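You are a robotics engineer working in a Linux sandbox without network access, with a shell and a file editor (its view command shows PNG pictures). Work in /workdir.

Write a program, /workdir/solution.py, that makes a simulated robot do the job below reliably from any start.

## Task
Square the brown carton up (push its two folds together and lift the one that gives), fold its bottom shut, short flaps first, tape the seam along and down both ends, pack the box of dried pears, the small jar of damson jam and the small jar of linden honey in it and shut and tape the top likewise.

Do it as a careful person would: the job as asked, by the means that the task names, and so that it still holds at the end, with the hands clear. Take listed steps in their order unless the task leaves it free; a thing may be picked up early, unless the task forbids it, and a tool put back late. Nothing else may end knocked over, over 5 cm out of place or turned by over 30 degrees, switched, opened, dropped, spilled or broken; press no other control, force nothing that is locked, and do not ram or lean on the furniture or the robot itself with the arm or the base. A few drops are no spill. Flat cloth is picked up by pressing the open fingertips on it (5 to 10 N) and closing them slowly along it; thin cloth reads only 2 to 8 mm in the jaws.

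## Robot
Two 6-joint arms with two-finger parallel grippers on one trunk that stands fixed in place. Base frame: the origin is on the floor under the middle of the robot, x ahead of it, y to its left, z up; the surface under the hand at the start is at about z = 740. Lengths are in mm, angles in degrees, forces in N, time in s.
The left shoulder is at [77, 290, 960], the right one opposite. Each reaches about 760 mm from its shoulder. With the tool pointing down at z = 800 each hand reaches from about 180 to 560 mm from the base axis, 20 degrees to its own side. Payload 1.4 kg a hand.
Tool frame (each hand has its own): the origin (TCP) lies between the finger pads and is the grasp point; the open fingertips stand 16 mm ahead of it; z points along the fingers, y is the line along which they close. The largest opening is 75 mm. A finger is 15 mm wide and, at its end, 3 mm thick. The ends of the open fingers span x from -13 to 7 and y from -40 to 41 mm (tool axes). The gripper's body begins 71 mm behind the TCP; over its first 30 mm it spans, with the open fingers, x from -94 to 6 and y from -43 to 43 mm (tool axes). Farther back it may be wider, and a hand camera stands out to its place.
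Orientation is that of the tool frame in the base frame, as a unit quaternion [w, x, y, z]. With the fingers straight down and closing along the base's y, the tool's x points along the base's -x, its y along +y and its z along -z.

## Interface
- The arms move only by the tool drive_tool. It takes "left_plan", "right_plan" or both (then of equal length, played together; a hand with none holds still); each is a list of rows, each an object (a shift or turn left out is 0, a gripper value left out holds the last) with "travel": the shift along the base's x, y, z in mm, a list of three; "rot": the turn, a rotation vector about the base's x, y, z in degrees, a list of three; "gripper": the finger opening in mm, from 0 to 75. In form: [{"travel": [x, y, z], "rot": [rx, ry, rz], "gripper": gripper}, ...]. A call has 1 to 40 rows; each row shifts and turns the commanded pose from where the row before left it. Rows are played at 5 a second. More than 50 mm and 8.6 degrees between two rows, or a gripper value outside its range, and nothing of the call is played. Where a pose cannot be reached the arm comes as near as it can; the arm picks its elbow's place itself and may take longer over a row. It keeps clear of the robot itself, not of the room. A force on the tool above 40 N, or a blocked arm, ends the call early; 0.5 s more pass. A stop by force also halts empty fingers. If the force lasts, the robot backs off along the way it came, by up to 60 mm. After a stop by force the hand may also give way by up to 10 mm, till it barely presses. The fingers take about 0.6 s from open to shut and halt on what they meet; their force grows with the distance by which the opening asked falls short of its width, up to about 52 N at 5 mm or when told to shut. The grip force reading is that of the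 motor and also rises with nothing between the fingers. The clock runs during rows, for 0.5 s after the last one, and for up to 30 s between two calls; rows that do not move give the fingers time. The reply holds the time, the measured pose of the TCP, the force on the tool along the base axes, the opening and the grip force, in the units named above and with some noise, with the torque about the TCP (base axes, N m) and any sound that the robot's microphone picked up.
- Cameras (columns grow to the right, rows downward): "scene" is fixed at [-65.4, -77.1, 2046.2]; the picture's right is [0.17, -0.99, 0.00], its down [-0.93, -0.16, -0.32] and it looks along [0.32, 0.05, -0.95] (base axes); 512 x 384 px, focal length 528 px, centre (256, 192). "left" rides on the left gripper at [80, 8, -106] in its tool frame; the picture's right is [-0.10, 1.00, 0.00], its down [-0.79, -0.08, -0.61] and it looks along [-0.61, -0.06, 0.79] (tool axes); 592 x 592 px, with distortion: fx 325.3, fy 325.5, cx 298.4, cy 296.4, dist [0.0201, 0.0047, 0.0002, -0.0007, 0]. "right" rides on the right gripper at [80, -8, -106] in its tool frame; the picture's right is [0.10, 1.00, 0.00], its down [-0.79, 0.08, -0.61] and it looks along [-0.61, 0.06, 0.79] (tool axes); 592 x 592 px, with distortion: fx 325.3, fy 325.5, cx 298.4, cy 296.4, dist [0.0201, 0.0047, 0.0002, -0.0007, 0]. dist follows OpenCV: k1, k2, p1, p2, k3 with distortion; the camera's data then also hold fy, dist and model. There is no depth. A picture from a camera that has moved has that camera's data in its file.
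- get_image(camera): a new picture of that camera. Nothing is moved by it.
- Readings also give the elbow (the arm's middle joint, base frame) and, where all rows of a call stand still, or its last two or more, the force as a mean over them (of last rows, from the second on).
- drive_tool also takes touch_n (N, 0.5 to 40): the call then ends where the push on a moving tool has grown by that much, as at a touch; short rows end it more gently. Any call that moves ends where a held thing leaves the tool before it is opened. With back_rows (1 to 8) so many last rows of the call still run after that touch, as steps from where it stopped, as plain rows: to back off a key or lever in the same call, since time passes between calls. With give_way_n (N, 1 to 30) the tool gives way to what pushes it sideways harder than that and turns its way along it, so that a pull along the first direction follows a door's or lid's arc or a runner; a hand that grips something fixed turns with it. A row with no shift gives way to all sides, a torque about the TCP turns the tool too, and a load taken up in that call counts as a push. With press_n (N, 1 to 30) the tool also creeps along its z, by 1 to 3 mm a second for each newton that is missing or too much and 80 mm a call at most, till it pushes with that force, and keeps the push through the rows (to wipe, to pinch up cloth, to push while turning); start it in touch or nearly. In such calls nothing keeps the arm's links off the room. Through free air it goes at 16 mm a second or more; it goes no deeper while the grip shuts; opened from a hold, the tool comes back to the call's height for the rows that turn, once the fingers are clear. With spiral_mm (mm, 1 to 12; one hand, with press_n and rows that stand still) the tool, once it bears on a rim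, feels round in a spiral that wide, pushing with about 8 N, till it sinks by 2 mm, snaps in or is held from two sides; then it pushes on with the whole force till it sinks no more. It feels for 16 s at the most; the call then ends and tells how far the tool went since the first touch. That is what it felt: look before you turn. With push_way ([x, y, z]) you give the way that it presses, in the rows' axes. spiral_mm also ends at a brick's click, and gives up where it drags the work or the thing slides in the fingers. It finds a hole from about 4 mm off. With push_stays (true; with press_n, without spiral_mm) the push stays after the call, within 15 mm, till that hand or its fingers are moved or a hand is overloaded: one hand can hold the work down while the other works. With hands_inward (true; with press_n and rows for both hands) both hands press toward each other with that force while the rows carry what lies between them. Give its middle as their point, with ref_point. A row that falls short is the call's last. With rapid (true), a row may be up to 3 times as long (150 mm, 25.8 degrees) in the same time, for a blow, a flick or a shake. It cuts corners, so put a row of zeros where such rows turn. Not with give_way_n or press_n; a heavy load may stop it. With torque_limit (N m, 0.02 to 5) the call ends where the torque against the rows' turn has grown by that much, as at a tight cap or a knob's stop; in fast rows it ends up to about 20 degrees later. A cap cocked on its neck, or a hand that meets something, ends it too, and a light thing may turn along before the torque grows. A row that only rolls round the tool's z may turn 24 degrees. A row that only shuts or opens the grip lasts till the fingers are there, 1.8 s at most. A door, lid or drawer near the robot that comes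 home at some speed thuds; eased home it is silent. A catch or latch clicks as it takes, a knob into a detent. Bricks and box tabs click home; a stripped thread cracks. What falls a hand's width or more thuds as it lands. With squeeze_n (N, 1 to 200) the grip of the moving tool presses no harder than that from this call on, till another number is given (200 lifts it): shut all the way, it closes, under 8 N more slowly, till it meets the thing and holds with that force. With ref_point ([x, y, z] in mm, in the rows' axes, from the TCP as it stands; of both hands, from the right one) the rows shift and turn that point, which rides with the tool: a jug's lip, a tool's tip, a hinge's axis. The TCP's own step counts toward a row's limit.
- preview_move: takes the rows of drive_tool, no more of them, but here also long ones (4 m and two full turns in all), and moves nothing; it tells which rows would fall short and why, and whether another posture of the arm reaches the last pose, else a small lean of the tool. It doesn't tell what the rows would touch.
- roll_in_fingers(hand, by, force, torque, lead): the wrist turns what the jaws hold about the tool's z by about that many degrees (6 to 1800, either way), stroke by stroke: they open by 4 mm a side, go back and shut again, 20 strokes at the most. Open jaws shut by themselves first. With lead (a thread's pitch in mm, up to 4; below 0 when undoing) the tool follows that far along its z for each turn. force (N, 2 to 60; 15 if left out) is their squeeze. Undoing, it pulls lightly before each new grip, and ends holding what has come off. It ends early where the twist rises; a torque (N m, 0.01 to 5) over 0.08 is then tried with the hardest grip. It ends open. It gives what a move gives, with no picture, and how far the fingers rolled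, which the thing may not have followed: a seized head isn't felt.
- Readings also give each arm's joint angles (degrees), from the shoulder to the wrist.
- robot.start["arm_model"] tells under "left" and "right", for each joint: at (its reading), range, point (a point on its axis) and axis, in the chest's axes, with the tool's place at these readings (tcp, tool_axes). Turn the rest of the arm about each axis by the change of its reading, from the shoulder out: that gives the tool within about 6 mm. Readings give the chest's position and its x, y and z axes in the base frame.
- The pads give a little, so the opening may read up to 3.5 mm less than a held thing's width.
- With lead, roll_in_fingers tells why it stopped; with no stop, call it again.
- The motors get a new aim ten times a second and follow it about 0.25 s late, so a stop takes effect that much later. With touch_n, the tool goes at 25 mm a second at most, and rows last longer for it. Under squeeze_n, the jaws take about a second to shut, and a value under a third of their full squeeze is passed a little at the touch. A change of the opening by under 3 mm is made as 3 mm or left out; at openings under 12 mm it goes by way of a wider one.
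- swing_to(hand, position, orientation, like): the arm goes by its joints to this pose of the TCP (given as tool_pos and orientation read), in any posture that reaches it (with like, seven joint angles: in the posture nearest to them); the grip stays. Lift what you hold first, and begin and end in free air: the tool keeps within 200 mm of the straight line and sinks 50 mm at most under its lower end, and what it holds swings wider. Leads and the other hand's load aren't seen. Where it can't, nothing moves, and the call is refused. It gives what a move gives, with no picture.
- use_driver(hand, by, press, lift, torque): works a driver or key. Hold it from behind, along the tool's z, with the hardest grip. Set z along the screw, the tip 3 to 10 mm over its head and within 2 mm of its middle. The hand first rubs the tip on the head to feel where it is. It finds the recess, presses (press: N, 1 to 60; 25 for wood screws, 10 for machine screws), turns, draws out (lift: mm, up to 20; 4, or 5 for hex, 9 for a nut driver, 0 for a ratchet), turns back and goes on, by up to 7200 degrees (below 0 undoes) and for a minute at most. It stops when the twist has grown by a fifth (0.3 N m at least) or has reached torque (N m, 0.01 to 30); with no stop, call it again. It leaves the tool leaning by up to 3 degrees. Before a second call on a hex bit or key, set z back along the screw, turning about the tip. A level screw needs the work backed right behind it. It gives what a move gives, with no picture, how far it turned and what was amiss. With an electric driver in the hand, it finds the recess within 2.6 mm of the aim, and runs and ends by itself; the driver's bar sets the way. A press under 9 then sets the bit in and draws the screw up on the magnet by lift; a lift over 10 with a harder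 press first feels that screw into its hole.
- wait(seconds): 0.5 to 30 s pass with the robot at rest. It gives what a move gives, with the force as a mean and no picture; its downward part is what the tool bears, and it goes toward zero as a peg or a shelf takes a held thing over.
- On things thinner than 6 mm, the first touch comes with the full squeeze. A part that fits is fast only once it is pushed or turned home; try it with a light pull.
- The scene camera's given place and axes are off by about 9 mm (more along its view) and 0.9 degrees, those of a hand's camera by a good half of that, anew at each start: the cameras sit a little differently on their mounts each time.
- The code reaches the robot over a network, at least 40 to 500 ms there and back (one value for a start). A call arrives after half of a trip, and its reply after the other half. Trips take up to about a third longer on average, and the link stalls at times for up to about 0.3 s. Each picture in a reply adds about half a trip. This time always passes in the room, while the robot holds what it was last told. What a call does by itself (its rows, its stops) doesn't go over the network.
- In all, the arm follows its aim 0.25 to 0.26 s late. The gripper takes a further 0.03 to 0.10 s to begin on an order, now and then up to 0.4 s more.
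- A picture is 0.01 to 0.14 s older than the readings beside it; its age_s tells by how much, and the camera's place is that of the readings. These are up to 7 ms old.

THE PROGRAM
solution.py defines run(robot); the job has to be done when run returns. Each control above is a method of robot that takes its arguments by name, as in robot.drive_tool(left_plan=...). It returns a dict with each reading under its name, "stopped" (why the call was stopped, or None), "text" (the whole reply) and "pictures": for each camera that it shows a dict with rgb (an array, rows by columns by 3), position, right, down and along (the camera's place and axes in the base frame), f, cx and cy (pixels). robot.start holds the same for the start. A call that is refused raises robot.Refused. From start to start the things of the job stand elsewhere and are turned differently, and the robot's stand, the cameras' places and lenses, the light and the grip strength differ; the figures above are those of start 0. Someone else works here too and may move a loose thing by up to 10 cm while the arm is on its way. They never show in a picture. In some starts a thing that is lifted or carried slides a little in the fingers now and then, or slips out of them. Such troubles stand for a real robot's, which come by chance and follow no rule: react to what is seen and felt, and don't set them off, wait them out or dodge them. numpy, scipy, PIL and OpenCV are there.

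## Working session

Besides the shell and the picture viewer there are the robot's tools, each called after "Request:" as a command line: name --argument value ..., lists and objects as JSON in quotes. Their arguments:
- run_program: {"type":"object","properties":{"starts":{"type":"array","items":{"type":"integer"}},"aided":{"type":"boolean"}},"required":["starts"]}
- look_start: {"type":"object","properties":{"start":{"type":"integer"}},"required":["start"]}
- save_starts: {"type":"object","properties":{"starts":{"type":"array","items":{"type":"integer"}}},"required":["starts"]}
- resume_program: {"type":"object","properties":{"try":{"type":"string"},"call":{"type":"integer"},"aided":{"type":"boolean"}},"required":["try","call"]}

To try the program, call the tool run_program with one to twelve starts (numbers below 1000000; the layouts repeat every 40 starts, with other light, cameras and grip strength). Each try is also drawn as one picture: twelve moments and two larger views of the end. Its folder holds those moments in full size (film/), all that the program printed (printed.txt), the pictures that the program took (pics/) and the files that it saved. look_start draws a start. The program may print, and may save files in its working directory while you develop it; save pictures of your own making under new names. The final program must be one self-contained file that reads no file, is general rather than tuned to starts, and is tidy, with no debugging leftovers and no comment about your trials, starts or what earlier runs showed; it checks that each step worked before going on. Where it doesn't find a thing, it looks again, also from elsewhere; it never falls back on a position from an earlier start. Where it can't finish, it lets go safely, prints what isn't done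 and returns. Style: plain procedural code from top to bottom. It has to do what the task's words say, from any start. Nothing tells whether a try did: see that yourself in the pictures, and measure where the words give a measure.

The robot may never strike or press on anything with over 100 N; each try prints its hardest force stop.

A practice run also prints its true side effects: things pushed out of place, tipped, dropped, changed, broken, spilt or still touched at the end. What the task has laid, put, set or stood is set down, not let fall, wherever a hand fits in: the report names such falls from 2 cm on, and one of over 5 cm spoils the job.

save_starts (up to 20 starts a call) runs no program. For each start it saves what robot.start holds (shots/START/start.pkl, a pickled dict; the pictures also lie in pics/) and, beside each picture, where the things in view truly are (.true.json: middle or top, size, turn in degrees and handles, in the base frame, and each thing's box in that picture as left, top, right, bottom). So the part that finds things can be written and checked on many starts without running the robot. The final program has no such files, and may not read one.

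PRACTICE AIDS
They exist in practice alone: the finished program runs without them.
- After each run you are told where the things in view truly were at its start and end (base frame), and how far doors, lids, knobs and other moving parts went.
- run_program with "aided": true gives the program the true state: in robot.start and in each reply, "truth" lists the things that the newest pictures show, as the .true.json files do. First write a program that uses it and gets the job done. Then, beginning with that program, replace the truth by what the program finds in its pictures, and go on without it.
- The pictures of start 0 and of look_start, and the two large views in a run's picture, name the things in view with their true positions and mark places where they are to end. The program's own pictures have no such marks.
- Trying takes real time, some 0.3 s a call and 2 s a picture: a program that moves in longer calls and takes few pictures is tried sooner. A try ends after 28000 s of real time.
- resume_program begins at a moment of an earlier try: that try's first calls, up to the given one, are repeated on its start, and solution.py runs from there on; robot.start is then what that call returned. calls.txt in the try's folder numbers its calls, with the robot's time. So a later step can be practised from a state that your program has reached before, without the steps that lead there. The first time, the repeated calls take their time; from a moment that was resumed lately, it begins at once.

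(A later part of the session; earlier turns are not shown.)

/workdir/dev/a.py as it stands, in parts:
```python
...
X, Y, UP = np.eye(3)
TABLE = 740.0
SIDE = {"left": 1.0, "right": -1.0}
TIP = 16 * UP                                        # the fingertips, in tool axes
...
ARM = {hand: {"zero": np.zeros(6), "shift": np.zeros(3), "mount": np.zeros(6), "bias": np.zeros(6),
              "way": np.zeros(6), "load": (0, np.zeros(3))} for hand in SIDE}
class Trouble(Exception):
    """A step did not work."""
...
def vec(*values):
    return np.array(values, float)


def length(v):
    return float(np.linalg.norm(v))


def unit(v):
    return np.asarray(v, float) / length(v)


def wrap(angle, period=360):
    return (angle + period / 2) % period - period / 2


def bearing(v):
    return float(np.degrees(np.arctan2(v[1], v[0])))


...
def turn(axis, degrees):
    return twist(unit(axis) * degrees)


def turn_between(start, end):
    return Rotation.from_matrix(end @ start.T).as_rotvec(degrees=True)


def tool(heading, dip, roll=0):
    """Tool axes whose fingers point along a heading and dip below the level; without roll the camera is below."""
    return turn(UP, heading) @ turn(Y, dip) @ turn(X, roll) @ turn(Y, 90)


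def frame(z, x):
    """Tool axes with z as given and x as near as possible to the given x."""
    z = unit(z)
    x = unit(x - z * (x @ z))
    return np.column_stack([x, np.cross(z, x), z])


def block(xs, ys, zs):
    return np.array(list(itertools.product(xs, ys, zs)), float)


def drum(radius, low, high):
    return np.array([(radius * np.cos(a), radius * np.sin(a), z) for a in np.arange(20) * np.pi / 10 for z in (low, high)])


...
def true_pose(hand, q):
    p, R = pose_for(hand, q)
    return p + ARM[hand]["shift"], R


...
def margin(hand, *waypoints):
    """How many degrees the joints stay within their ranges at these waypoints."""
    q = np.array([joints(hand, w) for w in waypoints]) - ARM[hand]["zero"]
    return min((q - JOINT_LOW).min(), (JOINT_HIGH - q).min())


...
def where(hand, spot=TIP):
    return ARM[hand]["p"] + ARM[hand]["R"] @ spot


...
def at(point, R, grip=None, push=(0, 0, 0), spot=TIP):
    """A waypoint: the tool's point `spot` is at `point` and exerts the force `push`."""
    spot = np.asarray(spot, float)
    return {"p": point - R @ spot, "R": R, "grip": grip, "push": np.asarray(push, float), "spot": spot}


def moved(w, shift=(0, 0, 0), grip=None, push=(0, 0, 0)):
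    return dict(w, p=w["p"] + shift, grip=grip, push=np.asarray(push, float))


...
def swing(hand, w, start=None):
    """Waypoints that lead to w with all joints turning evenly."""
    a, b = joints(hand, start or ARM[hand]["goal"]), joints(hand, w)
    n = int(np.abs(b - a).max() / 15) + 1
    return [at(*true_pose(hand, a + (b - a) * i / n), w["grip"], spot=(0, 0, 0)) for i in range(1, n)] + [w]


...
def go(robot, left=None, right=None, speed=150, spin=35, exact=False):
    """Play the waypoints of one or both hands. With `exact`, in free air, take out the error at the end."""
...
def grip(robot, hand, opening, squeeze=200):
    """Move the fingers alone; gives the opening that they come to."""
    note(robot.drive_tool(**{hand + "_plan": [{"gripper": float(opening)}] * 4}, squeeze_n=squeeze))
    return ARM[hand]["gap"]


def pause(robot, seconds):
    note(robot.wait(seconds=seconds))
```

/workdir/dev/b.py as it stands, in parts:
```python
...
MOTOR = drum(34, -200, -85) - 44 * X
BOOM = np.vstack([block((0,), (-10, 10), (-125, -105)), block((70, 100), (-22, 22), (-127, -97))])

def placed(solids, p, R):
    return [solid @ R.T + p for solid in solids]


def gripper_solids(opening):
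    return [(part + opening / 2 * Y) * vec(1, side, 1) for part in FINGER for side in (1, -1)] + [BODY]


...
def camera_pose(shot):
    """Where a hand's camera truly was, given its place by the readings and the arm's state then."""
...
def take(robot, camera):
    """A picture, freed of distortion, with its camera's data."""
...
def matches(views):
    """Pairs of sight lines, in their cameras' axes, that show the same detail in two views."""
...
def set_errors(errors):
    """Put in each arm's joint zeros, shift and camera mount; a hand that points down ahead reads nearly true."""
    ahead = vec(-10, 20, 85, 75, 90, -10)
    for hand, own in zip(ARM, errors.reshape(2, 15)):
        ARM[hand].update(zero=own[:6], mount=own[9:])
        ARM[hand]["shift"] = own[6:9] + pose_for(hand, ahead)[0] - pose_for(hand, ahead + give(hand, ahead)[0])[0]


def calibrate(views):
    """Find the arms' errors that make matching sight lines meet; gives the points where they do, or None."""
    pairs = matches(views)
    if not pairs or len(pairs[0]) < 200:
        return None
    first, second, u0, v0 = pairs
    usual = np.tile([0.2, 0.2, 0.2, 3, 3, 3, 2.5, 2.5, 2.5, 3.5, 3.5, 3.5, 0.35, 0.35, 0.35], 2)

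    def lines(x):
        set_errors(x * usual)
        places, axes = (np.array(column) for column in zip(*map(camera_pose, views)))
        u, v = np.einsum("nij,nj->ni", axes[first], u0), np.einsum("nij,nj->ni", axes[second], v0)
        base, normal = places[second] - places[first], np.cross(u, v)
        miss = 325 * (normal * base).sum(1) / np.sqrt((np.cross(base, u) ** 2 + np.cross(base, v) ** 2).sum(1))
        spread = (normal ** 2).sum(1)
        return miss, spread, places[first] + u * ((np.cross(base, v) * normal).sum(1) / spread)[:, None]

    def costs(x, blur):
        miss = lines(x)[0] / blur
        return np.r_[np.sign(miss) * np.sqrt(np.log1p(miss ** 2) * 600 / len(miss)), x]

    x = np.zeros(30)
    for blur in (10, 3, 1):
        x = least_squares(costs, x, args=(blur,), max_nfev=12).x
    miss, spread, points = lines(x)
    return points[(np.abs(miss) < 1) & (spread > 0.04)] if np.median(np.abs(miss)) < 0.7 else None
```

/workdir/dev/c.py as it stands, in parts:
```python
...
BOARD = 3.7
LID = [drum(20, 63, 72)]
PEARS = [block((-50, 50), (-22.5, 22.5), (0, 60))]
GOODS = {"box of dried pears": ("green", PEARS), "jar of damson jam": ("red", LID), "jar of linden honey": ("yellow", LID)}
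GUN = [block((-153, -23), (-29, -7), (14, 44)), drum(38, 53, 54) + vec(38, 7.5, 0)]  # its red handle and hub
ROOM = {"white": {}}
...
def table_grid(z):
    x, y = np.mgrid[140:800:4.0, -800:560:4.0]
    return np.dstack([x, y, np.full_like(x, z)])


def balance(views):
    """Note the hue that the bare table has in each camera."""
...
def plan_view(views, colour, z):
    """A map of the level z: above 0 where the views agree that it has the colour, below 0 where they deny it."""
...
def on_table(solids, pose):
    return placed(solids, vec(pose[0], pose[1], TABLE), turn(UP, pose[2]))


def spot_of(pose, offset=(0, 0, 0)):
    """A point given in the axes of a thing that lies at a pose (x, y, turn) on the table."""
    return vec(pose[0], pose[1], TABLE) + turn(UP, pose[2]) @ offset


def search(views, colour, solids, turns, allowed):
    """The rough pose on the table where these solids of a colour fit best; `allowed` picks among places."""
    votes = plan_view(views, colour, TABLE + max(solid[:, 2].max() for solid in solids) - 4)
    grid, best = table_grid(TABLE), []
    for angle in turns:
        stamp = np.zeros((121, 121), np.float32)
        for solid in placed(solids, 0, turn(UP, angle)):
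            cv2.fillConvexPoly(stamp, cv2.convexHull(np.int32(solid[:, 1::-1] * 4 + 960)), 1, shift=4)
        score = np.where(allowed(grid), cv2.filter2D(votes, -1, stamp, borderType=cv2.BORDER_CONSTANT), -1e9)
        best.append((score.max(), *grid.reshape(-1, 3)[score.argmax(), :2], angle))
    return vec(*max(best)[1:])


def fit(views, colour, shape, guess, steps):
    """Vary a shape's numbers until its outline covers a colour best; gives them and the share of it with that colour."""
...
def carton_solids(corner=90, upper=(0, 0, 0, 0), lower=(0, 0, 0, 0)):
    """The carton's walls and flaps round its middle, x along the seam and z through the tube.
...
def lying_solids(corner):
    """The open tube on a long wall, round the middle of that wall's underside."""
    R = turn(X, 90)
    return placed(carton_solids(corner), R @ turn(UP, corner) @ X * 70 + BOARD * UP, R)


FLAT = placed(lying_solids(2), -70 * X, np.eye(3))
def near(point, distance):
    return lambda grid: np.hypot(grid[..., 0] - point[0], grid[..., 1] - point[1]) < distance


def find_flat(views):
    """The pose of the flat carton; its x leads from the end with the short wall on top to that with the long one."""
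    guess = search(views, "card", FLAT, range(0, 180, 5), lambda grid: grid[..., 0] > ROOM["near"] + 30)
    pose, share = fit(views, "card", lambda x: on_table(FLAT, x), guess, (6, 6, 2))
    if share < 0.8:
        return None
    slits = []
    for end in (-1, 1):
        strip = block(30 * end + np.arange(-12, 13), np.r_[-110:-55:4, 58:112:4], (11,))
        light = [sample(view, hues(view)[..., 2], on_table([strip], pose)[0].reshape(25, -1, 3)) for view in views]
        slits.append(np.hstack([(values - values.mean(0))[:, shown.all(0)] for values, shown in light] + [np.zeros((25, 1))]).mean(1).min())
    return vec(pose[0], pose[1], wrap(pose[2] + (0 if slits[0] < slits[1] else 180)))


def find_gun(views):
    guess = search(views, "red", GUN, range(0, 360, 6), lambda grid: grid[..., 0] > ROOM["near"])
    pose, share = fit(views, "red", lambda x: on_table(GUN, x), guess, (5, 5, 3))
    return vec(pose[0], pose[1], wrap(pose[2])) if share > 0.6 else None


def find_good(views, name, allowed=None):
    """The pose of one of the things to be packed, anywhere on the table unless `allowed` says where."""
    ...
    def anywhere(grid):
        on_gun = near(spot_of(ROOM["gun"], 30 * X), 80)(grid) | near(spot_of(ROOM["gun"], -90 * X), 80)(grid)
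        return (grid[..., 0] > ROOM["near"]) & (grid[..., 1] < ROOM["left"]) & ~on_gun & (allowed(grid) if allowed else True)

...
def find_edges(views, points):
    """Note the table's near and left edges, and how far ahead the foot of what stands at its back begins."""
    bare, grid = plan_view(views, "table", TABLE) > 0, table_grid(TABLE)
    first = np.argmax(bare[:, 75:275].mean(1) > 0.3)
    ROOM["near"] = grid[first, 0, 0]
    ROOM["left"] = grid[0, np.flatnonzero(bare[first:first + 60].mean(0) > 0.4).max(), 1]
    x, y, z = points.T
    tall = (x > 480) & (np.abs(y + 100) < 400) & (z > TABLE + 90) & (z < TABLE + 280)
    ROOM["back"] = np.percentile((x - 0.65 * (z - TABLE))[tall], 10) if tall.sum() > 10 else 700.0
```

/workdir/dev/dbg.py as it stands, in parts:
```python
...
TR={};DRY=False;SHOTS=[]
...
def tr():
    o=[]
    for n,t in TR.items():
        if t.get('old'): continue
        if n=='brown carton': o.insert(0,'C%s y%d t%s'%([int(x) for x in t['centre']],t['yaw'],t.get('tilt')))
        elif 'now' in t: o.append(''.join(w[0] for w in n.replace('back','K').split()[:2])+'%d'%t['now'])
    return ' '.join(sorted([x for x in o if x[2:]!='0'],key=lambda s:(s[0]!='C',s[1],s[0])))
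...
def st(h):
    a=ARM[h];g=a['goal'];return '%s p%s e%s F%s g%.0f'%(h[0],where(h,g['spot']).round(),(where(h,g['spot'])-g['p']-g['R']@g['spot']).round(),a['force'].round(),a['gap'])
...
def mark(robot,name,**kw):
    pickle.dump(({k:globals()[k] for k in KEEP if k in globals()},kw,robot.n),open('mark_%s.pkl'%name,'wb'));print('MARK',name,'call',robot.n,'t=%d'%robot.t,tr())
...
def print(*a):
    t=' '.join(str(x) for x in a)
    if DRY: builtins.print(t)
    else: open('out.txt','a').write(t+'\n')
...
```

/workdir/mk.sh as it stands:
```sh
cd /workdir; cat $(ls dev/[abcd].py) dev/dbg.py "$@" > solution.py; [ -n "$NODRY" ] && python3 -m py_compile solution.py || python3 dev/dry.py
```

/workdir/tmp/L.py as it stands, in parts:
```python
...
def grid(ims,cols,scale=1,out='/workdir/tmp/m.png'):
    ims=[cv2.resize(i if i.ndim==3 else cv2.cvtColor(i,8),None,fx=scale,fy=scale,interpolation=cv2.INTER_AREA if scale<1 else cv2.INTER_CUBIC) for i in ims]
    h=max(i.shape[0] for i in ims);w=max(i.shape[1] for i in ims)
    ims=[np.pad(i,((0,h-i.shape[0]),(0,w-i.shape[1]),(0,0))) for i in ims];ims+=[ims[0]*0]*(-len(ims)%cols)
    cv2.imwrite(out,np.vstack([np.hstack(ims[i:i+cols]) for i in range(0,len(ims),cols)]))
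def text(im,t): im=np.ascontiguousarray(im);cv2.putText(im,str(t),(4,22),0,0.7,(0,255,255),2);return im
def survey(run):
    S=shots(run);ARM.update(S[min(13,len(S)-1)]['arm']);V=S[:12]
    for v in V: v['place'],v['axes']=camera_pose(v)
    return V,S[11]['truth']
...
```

View /workdir/tmp/m.png

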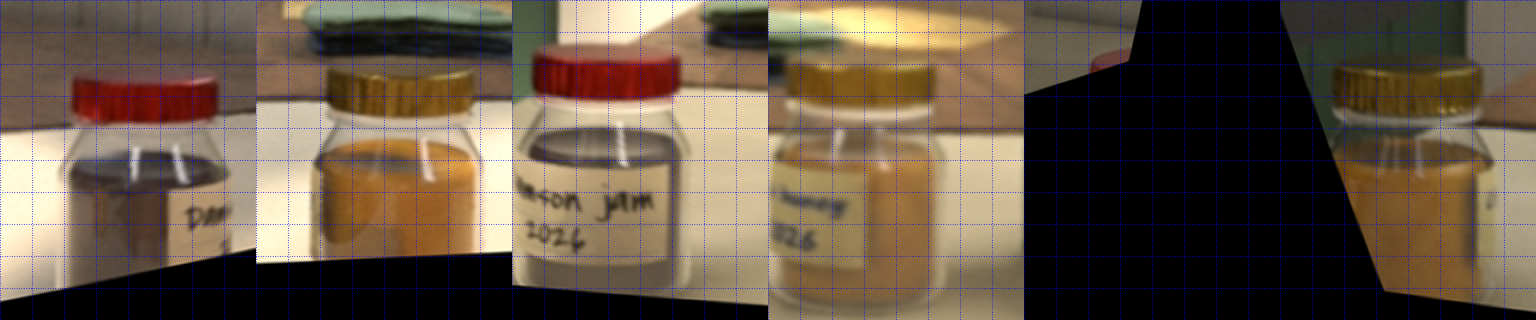

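```bash
cd /workdir
python3 - <<'E'
s=open('dev/c.py').read()
s=s.replace("drum(20, 63, 72)","drum(22.5, 60, 72)")
s=s.replace("""    guess = search(views, "red", GUN, range(0, 360, 6), lambda grid: grid[..., 0] > ROOM["near"])
""","""    guess = search(views, "red", GUN, range(0, 360, 6), lambda grid: inside_table(grid, 40))
""")
s=s.replace("""lambda grid: grid[..., 0] > ROOM["near"] + 30)""","""lambda grid: inside_table(grid, 30))""")
s=s.replace("""(grid[..., 0] > ROOM["near"]) & (grid[..., 1] < ROOM["left"]) & ~on_gun""","""inside_table(grid, 0) & ~on_gun""")
s=s.replace("""def find_flat(""",'''def inside_table(points, rim):
    x, y = points[..., 0], points[..., 1]
    return (x > ROOM["near"] + rim) & (y > ROOM["right"] + rim) & (y < ROOM["left"] - rim)


def find_flat(''')
s=s.replace("""    ROOM["left"] = grid[0, np.flatnonzero(bare[first:first + 60].mean(0) > 0.4).max(), 1]
""","""    beyond = grid[0, bare[first:].sum(0) < 8, 1]
    ROOM["left"], ROOM["right"] = min([*beyond[beyond > 250], 500.0]), max([*beyond[beyond < -450], -800.0])
""").replace("near and left edges","near and side edges")
open('dev/c.py','w').write(s)
s=open('dev/b.py').read()
s=s.replace('''def calibrate(views):
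    """Find the arms' errors that make matching sight lines meet; gives the points where they do, or None."""
    pairs = matches(views)
''','''def calibrate(views, pairs, touches=()):
    """Find the arms' errors that make paired sight lines meet, and put touching fingertips on the table.

    Gives the points where the lines meet, or None if they do not."""
''')
s=s.replace("""        return np.r_[np.sign(miss) * np.sqrt(np.log1p(miss ** 2) * 600 / len(miss)), x]""","""        tips = [true_pose(hand, q + ARM[hand]["zero"]) for hand, q in touches]
        heights = [(p + R @ TIP)[2] - TABLE for p, R in tips]
        return np.r_[np.sign(miss) * np.sqrt(np.log1p(miss ** 2) * 600 / len(miss)), 1.5 * np.array(heights), x]""")
s=s.replace("block((0,), (-10, 10), (-125, -105))","block((0,), (-10, 10), (-130, -115))")
open('dev/b.py','w').write(s)
E
cat > dev/d.py <<'E'


# ---------------------------------------------------------------- looking round

SURVEY = [((300, 150, 985), (-15, 85, 0)), ((430, 190, 930), (0, 75, 25)), ((400, 150, 890), (-20, 40, 0)),
          ((450, 230, 960), (-45, 45, -90)), ((330, 200, 920), (-50, 55, -40)), ((440, 400, 970), (-55, 60, -20)),
          ((400, 300, 900), (-30, 35, 70)), ((330, 370, 990), (0, 83, 0))]
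HEAVE = 4 * UP                                       # a light push, in N


def outward(hand, point):
    """The level way from a hand's shoulder to a point."""
    return vec(point[0] - 60, point[1] - 300 * SIDE[hand], 0)


def first_fit(hand, options, need=6):
    """The first of some lists of waypoints that the hand reaches with room to spare, else the best of them."""
    best = None
    for option in options:
        spare = margin(hand, *option)
        if spare > need:
            return option
        if best is None or spare > best[0]:
            best = (spare, option)
    if best is None or best[0] < -3:
        raise Trouble("the %s hand finds no way to its work" % hand)
    return best[1]


def raised(hand, w, height, grip=None):
    """The waypoint lifted to a height, and leaned back as far as the arm needs for that."""
    point = w["p"] + w["R"] @ w["spot"]
    across = np.cross(UP, outward(hand, point))
    return first_fit(hand, ([at(vec(*point[:2], height), turn(across, -lean) @ w["R"], grip, spot=w["spot"])]
                            for lean in range(0, 70, 5)))[0]


def over_to(hand, w, height):
    """Waypoints that go up to a height, across, and down to w."""
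    now = ARM[hand]["goal"]
    now = at(now["p"] + now["R"] @ TIP, now["R"])
    up = raised(hand, now, max(height, (now["p"] + now["R"] @ TIP)[2]))
    above = raised(hand, w, max(height, (w["p"] + w["R"] @ w["spot"])[2]), w["grip"])
    return [up] + swing(hand, above, up) + [w]


def travel(robot, height=TABLE + 220, exact=True, **goals):
    go(robot, **{hand: over_to(hand, w, height) for hand, w in goals.items()}, speed=220, spin=42, exact=exact)


def resting(hand):
    return at(vec(300, 340 * SIDE[hand], TABLE + 240), tool(5 * SIDE[hand], 70))


def viewing(hand, target, distance, dip, aside=0):
    """A waypoint from which the hand's camera sees a target clear of the fingers."""
    heading = bearing(outward(hand, target)) + aside
    return first_fit(hand, ([at(target, tool(heading, d), 75, spot=vec(80, 0, -106) + far * vec(-0.27, 0, 0.96))]
                            for d, far in itertools.product(dip + vec(0, -8, 8, -16, 16, -24, 24, -32), (distance, distance + 50))))[0]


def look(robot, target, distance, dip, hands=("left", "right"), aside=0, height=TABLE + 220):
    travel(robot, height, False, **{hand: viewing(hand, target, distance, dip, aside * SIDE[hand]) for hand in hands})
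    pause(robot, 0.7)
    return [take(robot, hand) for hand in hands]


def look_round(robot, swerve=0):
    """Pictures of the whole table from many postures of both arms."""
    views = []
    travel(robot, exact=False, **{hand: resting(hand) for hand in ARM})
    for point, (heading, dip, roll) in SURVEY:
        go(robot, **{hand: swing(hand, at(vec(1, s, 1) * point, tool(heading * s + swerve, dip, roll * s), 0))
                     for hand, s in SIDE.items()}, speed=240, spin=42)
        pause(robot, 0.7)
        views += [take(robot, hand) for hand in ARM]
    return views


def footprint(name, pose):
    """Discs (x, y, radius) that cover a thing on the table."""
    discs = {"gun": [(-130, -18, 28), (-80, -18, 28), (-30, -20, 35), (38, 8, 56), (120, -35, 45)],
             "box of dried pears": [(-30, 0, 30), (0, 0, 27), (30, 0, 30)]}.get(name, [(0, 0, 27)])
    return np.array([(*spot_of(pose, (x, y, 0))[:2], radius) for x, y, radius in discs])


def room_round(discs, but=None):
    """The least gap between some discs and the loose things that are known to be on the table."""
    others = np.vstack([footprint(name, ROOM[name]) for name in (*GOODS, "gun") if name != but and ROOM.get(name) is not None]
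                       + [(0, 0, 0)])
    return (np.linalg.norm(discs[:, None, :2] - others[:, :2], axis=2) - discs[:, None, 2] - others[:, 2]).min()


def hand_room(w, but=None):
    """The least gap between the low parts of a hand at a waypoint and the loose things."""
    points = np.vstack(placed(gripper_solids(w["grip"] or 0) + [BOOM], w["p"], w["R"]))
    low = points[points[:, 2] < max(TABLE + 82, points[:, 2].min() + 1)]
    return room_round(low * vec(1, 1, 0) + 4 * UP, but)


def touch_table(robot, views):
    """Put both hands' fingertips lightly on bare spots of the table; gives the joint angles there."""
    bare = cv2.erode(np.uint8(plan_view(views, "table", TABLE) > 0), np.ones((13, 13), np.uint8)) > 0
    goals, touches = {}, {}
    for hand, s in SIDE.items():
        spots = sorted(table_grid(TABLE)[::4, ::4][bare[::4, ::4]], key=lambda p: length(p - vec(400, 200 * s, TABLE)))
        options = ([at(p, tool(bearing(outward(hand, p)), 90), 0)] for p in spots if p[1] * s > 60 and inside_table(p, 25))
        goals[hand] = first_fit(hand, (option for option in options if hand_room(option[0]) > 20))[0]
    travel(robot, TABLE + 130, **{hand: moved(w, 20 * UP, 0) for hand, w in goals.items()})
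    for depth in (0, 5, 10, 15, 20):
        if len(touches) < 2:
            go(robot, **{hand: moved(w, -depth * UP, push=-HEAVE) for hand, w in goals.items() if hand not in touches}, speed=30)
            pause(robot, 0.5)
            touches.update({hand: arm["q"] - arm["zero"] for hand, arm in ARM.items() if where(hand)[2] > TABLE - depth - 1})
    go(robot, **{hand: moved(w, 130 * UP) for hand, w in goals.items()})
    return list(touches.items())


def find_all(views, points):
    find_edges(views, points)
    ROOM["gun"], ROOM["flat"] = find_gun(views), find_flat(views)
    if ROOM["gun"] is None or ROOM["flat"] is None:
        return False
    ROOM.update({name: find_good(views, name) for name in GOODS})
    return all(ROOM[name] is not None for name in GOODS)


def recalibrate(robot, views, pairs, touches=()):
    points = calibrate(views, pairs, touches)
    if points is None:
        set_errors(np.zeros(30))
    pause(robot, 0.5)
    for hand, arm in ARM.items():
        arm["goal"] = at(where(hand), arm["R"])
    for view in views:
        view["place"], view["axes"] = camera_pose(view)
    return points is not None and find_all(views, points)


def survey(robot):
    """Learn the arms' errors, and find the table, the carton, the things to be packed and the tape gun."""
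    views = []
    for swerve in (0, -15, 15):
        views = views[-16:] + look_round(robot, swerve)
        balance(views)
        pairs = matches(views)
        if recalibrate(robot, views, pairs) and recalibrate(robot, views, pairs, touch_table(robot, views)):
            ROOM["home"] = ROOM["gun"]
            ROOM["work"] = min(max(425, ROOM["near"] + 115), ROOM["back"] - 165)
            return
    raise Trouble("the carton, the tape gun or a thing to be packed was not found")
E
cat > dev/x.py <<'E'
def cmp():
    tp=lambda n:vec(*TR[n]['centre'][:2],TR[n]['yaw'])
    c=tp('brown carton');c[:2]=spot_of(c,70*X)[:2]
    print('err flat',ROOM['flat']-c,'gun',ROOM['gun']-tp('red tape gun'),*[(ROOM[n]-tp(n if 'box' in n else 'small '+n))[:2] for n in GOODS])
def main(robot):
    if DRY: look_round(robot,0);look_round(robot,15);look_round(robot,-15);return
    survey(robot)
    for h in ARM: print(h,ARM[h]['zero'],ARM[h]['shift'],ARM[h]['mount'])
    print({k:round(ROOM[k]) for k in('near','left','right','back','work')});cmp();mark(robot,'s')
E
sed -i 's/^def survey(run)/def surveyed(run)/' tmp/L.py
cat > tmp/t.py <<'E'
from L import *
for s in (4,25,26,36):
    V,T=surveyed(f'044_start{s}');P=calibrate(V,matches(V));balance(V);print(find_all(V,P),{k:round(ROOM[k]) for k in('near','left','right','back')},ROOM['gun'],T['folded green t-shirt']['centre'])
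E
python3 tmp/t.py; ./mk.sh dev/x.py
```

```text
True {'near': 344, 'left': 372, 'right': -800, 'back': 721} [ 410.  -766.8  -38.6] [527.0, 640.0, 771.0]
dry left [ -38.  -22.   62.  -15.   42. -117.] [ 32.  32. 160.  87. 111.  64.] t=72
dry right [ -24.  -22.   62.  -15.   42. -117.] [ 33.  32. 160.  87. 111.  64.] t=72Traceback (most recent call last):
  File "/workdir/tmp/t.py", line 3, in <module>
    V,T=surveyed(f'044_start{s}');P=calibrate(V,matches(V));balance(V);print(find_all(V,P),{k:round(ROOM[k]) for k in('near','left','right','back')},ROOM['gun'],T['folded green t-shirt']['centre'])
                                                                                                                                                                 ~^^^^^^^^^^^^^^^^^^^^^^^^
KeyError: 'folded green t-shirt'
```

```bash
cd /workdir && python3 - <<'E'
s=open('dev/c.py').read()
s=s.replace("""        score = np.where(allowed(grid), cv2.filter2D(votes, -1, stamp, borderType=cv2.BORDER_CONSTANT), -1e9)
""","""        ring = cv2.dilate(stamp, np.ones((15, 15))) - cv2.dilate(stamp, np.ones((7, 7)))
        score = cv2.filter2D(votes, -1, stamp / stamp.sum()) - cv2.filter2D(votes.clip(0), -1, ring / ring.sum())
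        score[~allowed(grid)] = -9
""")
open('dev/c.py','w').write(s)
s=open('dev/d.py').read().replace("(-30, 35, 70)","(-30, 35, 55)")
open('dev/d.py','w').write(s)
E
sed -i "s/,T\['folded green t-shirt'\]\['centre'\]/,ROOM['flat'],*[ROOM[n][:2] for n in GOODS]/" tmp/t.py; python3 tmp/t.py; ./mk.sh dev/x.py
```

```text
True {'near': 344, 'left': 372, 'right': -800, 'back': 721} [ 546.  -563.6    2.2] [ 504.  -210.4 -105. ] [667.4   8. ] [573.4  51.2] [431.  26.]
True {'near': 140, 'left': 500, 'right': -732, 'back': 530} [ 352.  -405.4   22.3] [ 289.7 -117.7  -78.6] [414.6 228. ] [305.4 116.8] [264. 296.]
True {'near': 188, 'left': 464, 'right': -788, 'back': 653} [ 408.  -479.4   12.4] [ 388.  -164.3  -87.2] [522.6 163.4] [314.6  72. ] [426. 156.]
True {'near': 196, 'left': 364, 'right': -800, 'back': 670} [ 404.  -587.4  -10.8] [ 411.6 -280.   -74.8] [404.6  31.2] [ 566.  -119.4] [271.  82.]
dry left [ -38.  -21.   62.  -13.   42. -104.] [ 32.  32. 158.  87. 111.  64.] t=67
dry right [ -24.  -21.   62.  -13.   42. -104.] [ 33.  32. 158.  87. 111.  64.] t=67
```

```bash
cd /workdir && cat >> dev/c.py <<'E'


def find_lying(views, guess, corner):
    """The pose of the tube that lies on a long wall, and the angle between its walls."""
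    fits = [fit(views, "card", lambda x: on_table(lying_solids(x[3]), x), (*guess, start), (8, 8, 3, 6)) for start in corner]
    x, share = max(fits, key=lambda found: found[1])
    return (x[:3], x[3]) if share > 0.8 else None


def standing_solids(flaps, upright, corner=90):
    """The carton on its shut bottom, or bottom up on the edges of its open top flaps."""
    return placed(carton_solids(corner, flaps, (90 * upright,) * 4), (54.2 if upright else 120.5) * UP, np.eye(3))


def find_standing(views, guess, flaps, upright):
    """The pose of the standing carton, the angle between its walls, and the angles of its upper flaps."""
    def shape(x):
        return on_table(standing_solids(x[4:].clip(-40, 90), upright, x[3]), x)

    x, share = fit(views, "card", shape, (*guess, 90, *flaps), (12, 12, 5, 0, 0, 0, 0, 0))
    x, share = fit(views, "card", shape, x, (3, 3, 2, 0 if upright else 3, 10, 10, 10, 10))
    return (x[:3], x[3], x[4:]) if share > 0.8 else None
E
cat >> dev/d.py <<'E'


# ---------------------------------------------------------------- picking and putting

def find(views, name, allowed=None):
    return find_gun(views) if name == "gun" else find_good(views, name, allowed)


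def seek(robot, name):
    """Look for a thing that is not where it was, first round that place and then all over the table."""
    seen = find(look(robot, spot_of(ROOM[name]), 380, 70, ("right" if name == "gun" else "left",)), name)
    for target in (vec(400, 200, TABLE), vec(550, 50, TABLE), vec(330, -50, TABLE), vec(450, -350, TABLE)):
        if seen is None:
            seen = find(look(robot, target, 420, 70), name)
    if seen is None:
        raise Trouble("the %s was not found again" % name)
    ROOM[name] = seen


def backed(w, distance, grip=None):
    return moved(w, -distance * w["R"] @ UP, grip)


def grasp_at(pose, point, R, pad):
    """A grasp that puts the tool's point `pad` on a point of a thing; the waypoint's spot is the thing's foot."""
    return at(spot_of(pose), R, 75, spot=pad + R.T @ (spot_of(pose) - spot_of(pose, point)))


def carried(grasp, pose, goal, lift=0, grip=None):
    """The waypoint that puts a thing, taken at a pose with this grasp, at another pose."""
    return at(spot_of(goal, lift * UP), turn(UP, goal[2] - pose[2]) @ grasp["R"], grip, spot=grasp["spot"])


def choose_grasp(hand, name, grasps):
    """The first grasp that the hand can reach clear of other things, or None."""
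    for w in grasps:
        if margin(hand, w, backed(w, 60), moved(w, 25 * UP)) > 5 and min(hand_room(x, name) for x in (w, backed(w, 60, 75))) > 3:
            return w
    return None


def pick(robot, hand, name, grasps, width, squeeze):
    """Take hold of a thing after a last look at it; gives the grasp, or None if none is within reach."""
    for _ in range(7):
        planned = choose_grasp(hand, name, grasps(ROOM[name]))
        if planned is None:
            return None
        travel(robot, ROOM.get("clear", TABLE + 130), **{hand: backed(planned, 60, 75)})
        seen = find([take(robot, hand)], name, near(ROOM[name], 130))
        if seen is None:
            seek(robot, name)
            continue
        ROOM[name] = seen
        w = min(grasps(seen), key=lambda w: length(turn_between(w["R"], planned["R"])) + length(w["p"] - planned["p"]))
        if length(w["p"] - planned["p"]) > 12 or length(turn_between(w["R"], planned["R"])) > 8:
            continue
        go(robot, **{hand: backed(w, 30, 75)}, speed=80, exact=True)
        go(robot, **{hand: w}, speed=50, exact=True)
        if abs(grip(robot, hand, 0, squeeze) - width) < 5:
            return w
        grip(robot, hand, 75)
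        go(robot, **{hand: backed(w, 60)}, speed=80)
    raise Trouble("the %s could not be taken hold of" % name)


def let_go(robot, hand, opening):
    w = ARM[hand]["goal"]
    ARM[hand]["load"] = (0, TIP)
    go(robot, **{hand: moved(w)})
    grip(robot, hand, opening)
    go(robot, **{hand: backed(w, 50)}, speed=70)


def loose_grasps(name, pose):
    """Ways to take one of the goods with the left hand, the steepest first."""
    ahead = bearing(outward("left", pose))
    if GOODS[name][1] is LID:
        return [grasp_at(pose, 66 * UP, tool(ahead + aside, dip), vec(-1, 0, 5))
                for dip in range(90, 25, -8) for aside in (0, 30, -30, 60, -60)]
    return [grasp_at(pose, 47 * UP, tool(pose[2] + end, dip), vec(0, 0, 0)) for dip in range(90, 45, -8) for end in (0, 180)]


def parked(name, pose):
    """Whether a thing is out of the way of the work, and near enough to be taken from straight above."""
    discs = footprint(name, pose)
    return (discs[:, 1] - discs[:, 2]).min() > 230 and 230 < length(outward("left", pose)) < 455 and room_round(discs, name) > 18


def ways_to_park(name, grasp):
    """Waypoints that take a held thing to free places at the left, with those places."""
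    pose = ROOM[name]
    spots = sorted(block(range(290, 510, 12), range(270, 410, 12), (0,)), key=lambda p: length(p[:2] - (320, 320)))
    for gap, (x, y, _), aside in itertools.product((45, 26), spots, (0, 30, -30, 60, -60)):
        goal = vec(x, y, pose[2] + bearing(outward("left", (x, y))) - bearing(outward("left", pose)) + aside)
        discs = footprint(name, goal)
        if all(parked(name, goal + d) for d in block((-6, 6), (-8,), (0,))) and inside_table(discs, 38).all() and room_round(discs, name) > gap:
            course = np.linspace(pose, goal, 15)
            low = min(min(room_round(footprint(name, p), name), hand_room(carried(grasp, pose, p, 15, 46), name)) for p in course) > 20
            path = [carried(grasp, pose, p, 25 if low else 95) for p in course[::7]] + [carried(grasp, pose, goal, 12)]
            if min(hand_room(backed(carried(grasp, pose, goal), d, 65), name) for d in (0, 50)) > 8:
                yield path


def pull_nearer(robot, name):
    """Draw the box toward the left shoulder with a fingertip on its top."""
    seek(robot, name)
    pose = ROOM[name]
    ahead = bearing(outward("left", pose))
    top = spot_of(pose, 60 * UP) + 10 * unit(outward("left", pose))

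    def options():
        for far, aside, dip, roll in itertools.product((110, 60), (0, -25, 25, -50, 50), range(70, 20, -7), (-90, 90)):
            pull = -far * turn(UP, ahead + aside) @ X
            path = [at(top + shift, tool(ahead, dip, roll), 0) for shift in (15 * UP, 0 * UP, pull)]
            if min(room_round(footprint(name, pose + t * pull), name) for t in (0.3, 0.6, 1)) > 12 and min(hand_room(w, name) for w in path) > 8:
                yield path

    above, on, end = first_fit("left", options())
    travel(robot, ROOM.get("clear", TABLE + 130), left=above)
    go(robot, left=[moved(on, push=-HEAVE), moved(end, push=-HEAVE), end, moved(end, 40 * UP)], speed=45)
    ROOM[name] = pose + end["p"] - on["p"]
    seek(robot, name)


def park(robot, name):
    """Move one of the goods to the left, out of the way."""
    for _ in range(7):
        if parked(name, ROOM[name]):
            return
        grasp = pick(robot, "left", name, lambda pose: loose_grasps(name, pose), 44, 25 if GOODS[name][1] is LID else 12)
        if grasp is None:
            if GOODS[name][1] is LID:
                break
            pull_nearer(robot, name)
            continue
        path = first_fit("left", ways_to_park(name, grasp), 4)
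        ARM["left"]["load"] = (1.3, grasp["spot"])
        go(robot, left=path, speed=100, exact=True)
        go(robot, left=moved(path[-1], -14 * UP), speed=30)
        let_go(robot, "left", 68)
        foot = path[-1]["p"] + path[-1]["R"] @ grasp["spot"]
        ROOM[name] = vec(*foot[:2], ROOM[name][2])
        seen = find([take(robot, "left")], name, near(foot, 60))
        if seen is None:
            seek(robot, name)
        else:
            ROOM[name] = seen
    raise Trouble("the %s could not be moved out of the way" % name)


# ---------------------------------------------------------------- squaring the carton up

def look_flat(robot):
    for aside in (0, 25, -25):
        seen = find_flat(look(robot, spot_of(ROOM["flat"]), 380, 66, aside=aside, height=TABLE + 130))
        if seen is not None:
            ROOM["flat"] = seen
            return seen
    raise Trouble("the flat carton was not found again")


def lay_out(robot):
    """Slide the flat carton under two fingertips until it lies squarely between the arms."""
    goal = vec(min(max(400, ROOM["near"] + 65), ROOM["back"] - 140), -85, -90)
    for _ in range(6):
        pose = look_flat(robot)
        error = vec(*(goal - pose)[:2], wrap(goal[2] - pose[2]))
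        if length(error[:2]) < 12 and abs(error[2]) < 4:
            return pose
        step = np.clip(error[2], -50, 50)
        course = np.linspace(pose, (*goal[:2], pose[2] + step), 7)
        for p in course[1:]:
            p[0] -= max(0, np.vstack(on_table(FLAT, p))[:, 0].max() - ROOM["back"] + 15)
        arm_of = (115 * turn(UP, -pose[2] - step / 2) @ Y).clip((-115, -95, 0), (115, 95, 0))
        paths = {hand: first_fit(hand, ([at(spot_of(p, s * arm_of + 9 * UP), tool(p[2] - pose[2] - step / 2 - s * inward, dip), 0, -HEAVE)
                                         for p in course] for dip in range(74, 25, -8) for inward in (35, 55)))
                 for hand, s in SIDE.items()}
        travel(robot, TABLE + 130, **{hand: moved(path[0], 20 * UP, 0) for hand, path in paths.items()})
        go(robot, **{hand: path + [moved(path[-1]), moved(path[-1], 30 * UP)] for hand, path in paths.items()}, speed=55, spin=15)
    raise Trouble("the flat carton could not be slid into place")


def fold_hands(pose, angle, force, holder="left", away=0, up=0):
    """One fingertip at the tube's fold on the table, the other at the fold across from it, lifted by an angle."""
    a = turn(UP, pose[2]) @ X * SIDE[holder]
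    far = turn(UP, pose[2]) @ Y
    low = spot_of(pose) - 103 * a + 2 * UP
    high = spot_of(pose) + 100 * a + 2 * UP + 142 * (a * np.cos(np.radians(angle)) + UP * np.sin(np.radians(angle)))
    slope, lean = np.interp(angle, (60, 110), (1, 0.65)), np.interp(angle, (20, 100), (0, 0.2))
    return {holder: at(low - away * a + up * UP, frame(a - slope * UP, -far), 0, force * a - UP * (up == 0)),
            "right" if holder == "left" else "left":
                at(high + away * a + up * UP, frame(0.18 * a - UP + lean * far, -far), 0, force * unit(low - high))}


def both(robot, *steps, **how):
    return go(robot, **{hand: [step[hand] for step in steps] for hand in ARM}, **how)


def square_up(robot):
    """Push the flat carton's folds together and lift one, on past square, so that it springs back to square."""
    pose, corner, beyond, hardest = lay_out(robot), 2, 134, 24
    for _ in range(7):
        holder, start = ("left", corner) if corner < 90 else ("right", 180 - corner)
        travel(robot, TABLE + (130 if corner < 10 else 200), **fold_hands(pose, start - 2, 0, holder, 18, 12))
        both(robot, fold_hands(pose, start - 2, 0, holder, 12), fold_hands(pose, start - 2, 0, holder), speed=30)
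        if corner < 20:
            both(robot, *[fold_hands(pose, angle, force) for angle, force in
                          ((0, 6), (6, 6), (7, hardest), (7, hardest), (7, hardest), (12, 0.8 * hardest), (20, 12), (30, 7), (42, 4))], speed=30)
        apart = length(where("left") - where("right"))
        print('apart',apart,st('left'),st('right'),tr())
        if apart > 332:
            hardest = min(hardest + 3, 30)
            both(robot, fold_hands(pose, 3, 4), fold_hands(pose, 0, 0), fold_hands(pose, 0, 0, away=20, up=5), speed=40)
        else:
            angles = np.linspace(max(start, 50), beyond, 8)
            both(robot, *[fold_hands(pose, angle, 2, holder) for angle in angles], speed=45)
            pause(robot, 5)
            print('over',st('left'),st('right'),tr())
            both(robot, *[fold_hands(pose, angle, 0, holder) for angle in np.linspace(beyond, 78, 5)],
                 fold_hands(pose, 78, 0, holder, 35, 10), speed=45)
        pose, corner = look_lying(robot, pose)
        print('corner',pose,corner,tr())
        if abs(corner - 90) < 6:
            return pose
        if corner < 20:
            ROOM["flat"] = vec(*spot_of(pose, 70 * X)[:2], pose[2])
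            pose = lay_out(robot)
        beyond = min(beyond + 90 - corner, 145) if 60 < corner < 90 else 134
    raise Trouble("the carton could not be squared up")


def look_lying(robot, guess):
    for aside in (0, 20, -20):
        seen = find_lying(look(robot, spot_of(guess, 50 * UP), 400, 55, aside=aside), guess, (85, 10))
        if seen:
            return seen
    raise Trouble("the carton was not found again")
E
python3 - <<'E'
s=open('/workdir/dev/d.py').read()
s=s.replace("""        if length(error[:2]) < 12 and abs(error[2]) < 4:
            return pose
""","""        if length(error[:2]) < 12 and abs(error[2]) < 4:
            return vec(*spot_of(pose, -70 * X)[:2], pose[2])
""").replace("lies squarely between the arms.","lies between the arms; gives its lowest wall's pose.")
open('/workdir/dev/d.py','w').write(s)
E
cat > dev/x.py <<'E'
def cmp():
    tp=lambda n:vec(*TR[n]['centre'][:2],TR[n]['yaw'])
    c=tp('brown carton');c[:2]=spot_of(c,70*X)[:2]
    print('err flat',ROOM['flat']-c,'gun',ROOM['gun']-tp('red tape gun'),*[(ROOM[n]-tp(n if 'box' in n else 'small '+n))[:2] for n in GOODS])
def main(robot):
    if DRY:
        for h in ('left','right'):
            pose=vec(410,-15,-90);travel(robot,**fold_hands(pose,0 if h=='left' else 70,0,h,18,12));both(robot,*[fold_hands(pose,a,2,h) for a in range(0 if h=='left' else 70,146,5)])
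            look(robot,spot_of(pose,50*UP),400,55);look(robot,spot_of(pose),380,66)
        return
    survey(robot)
    for h in ARM: print(h,ARM[h]['zero'],ARM[h]['shift'],ARM[h]['mount'])
    print({k:round(ROOM[k]) for k in('near','left','right','back','work')});cmp();mark(robot,'s')
    for name in sorted(GOODS,key=lambda n:length(outward('left',ROOM[n]))): park(robot,name);print(robot.n,name,ROOM[name])
    cmp();mark(robot,'p')
    pose=square_up(robot);mark(robot,'q',pose=pose)
E
./mk.sh dev/x.py
```

```text
dry left [-38. -22.  36.   9.  33. -37.] [ 47.  65. 120.  77. 107.  46.] t=45
dry right [  4. -26.  44.  16.  32.  -1.] [ 44.  56. 123.  81. 107.  43.] t=45
```

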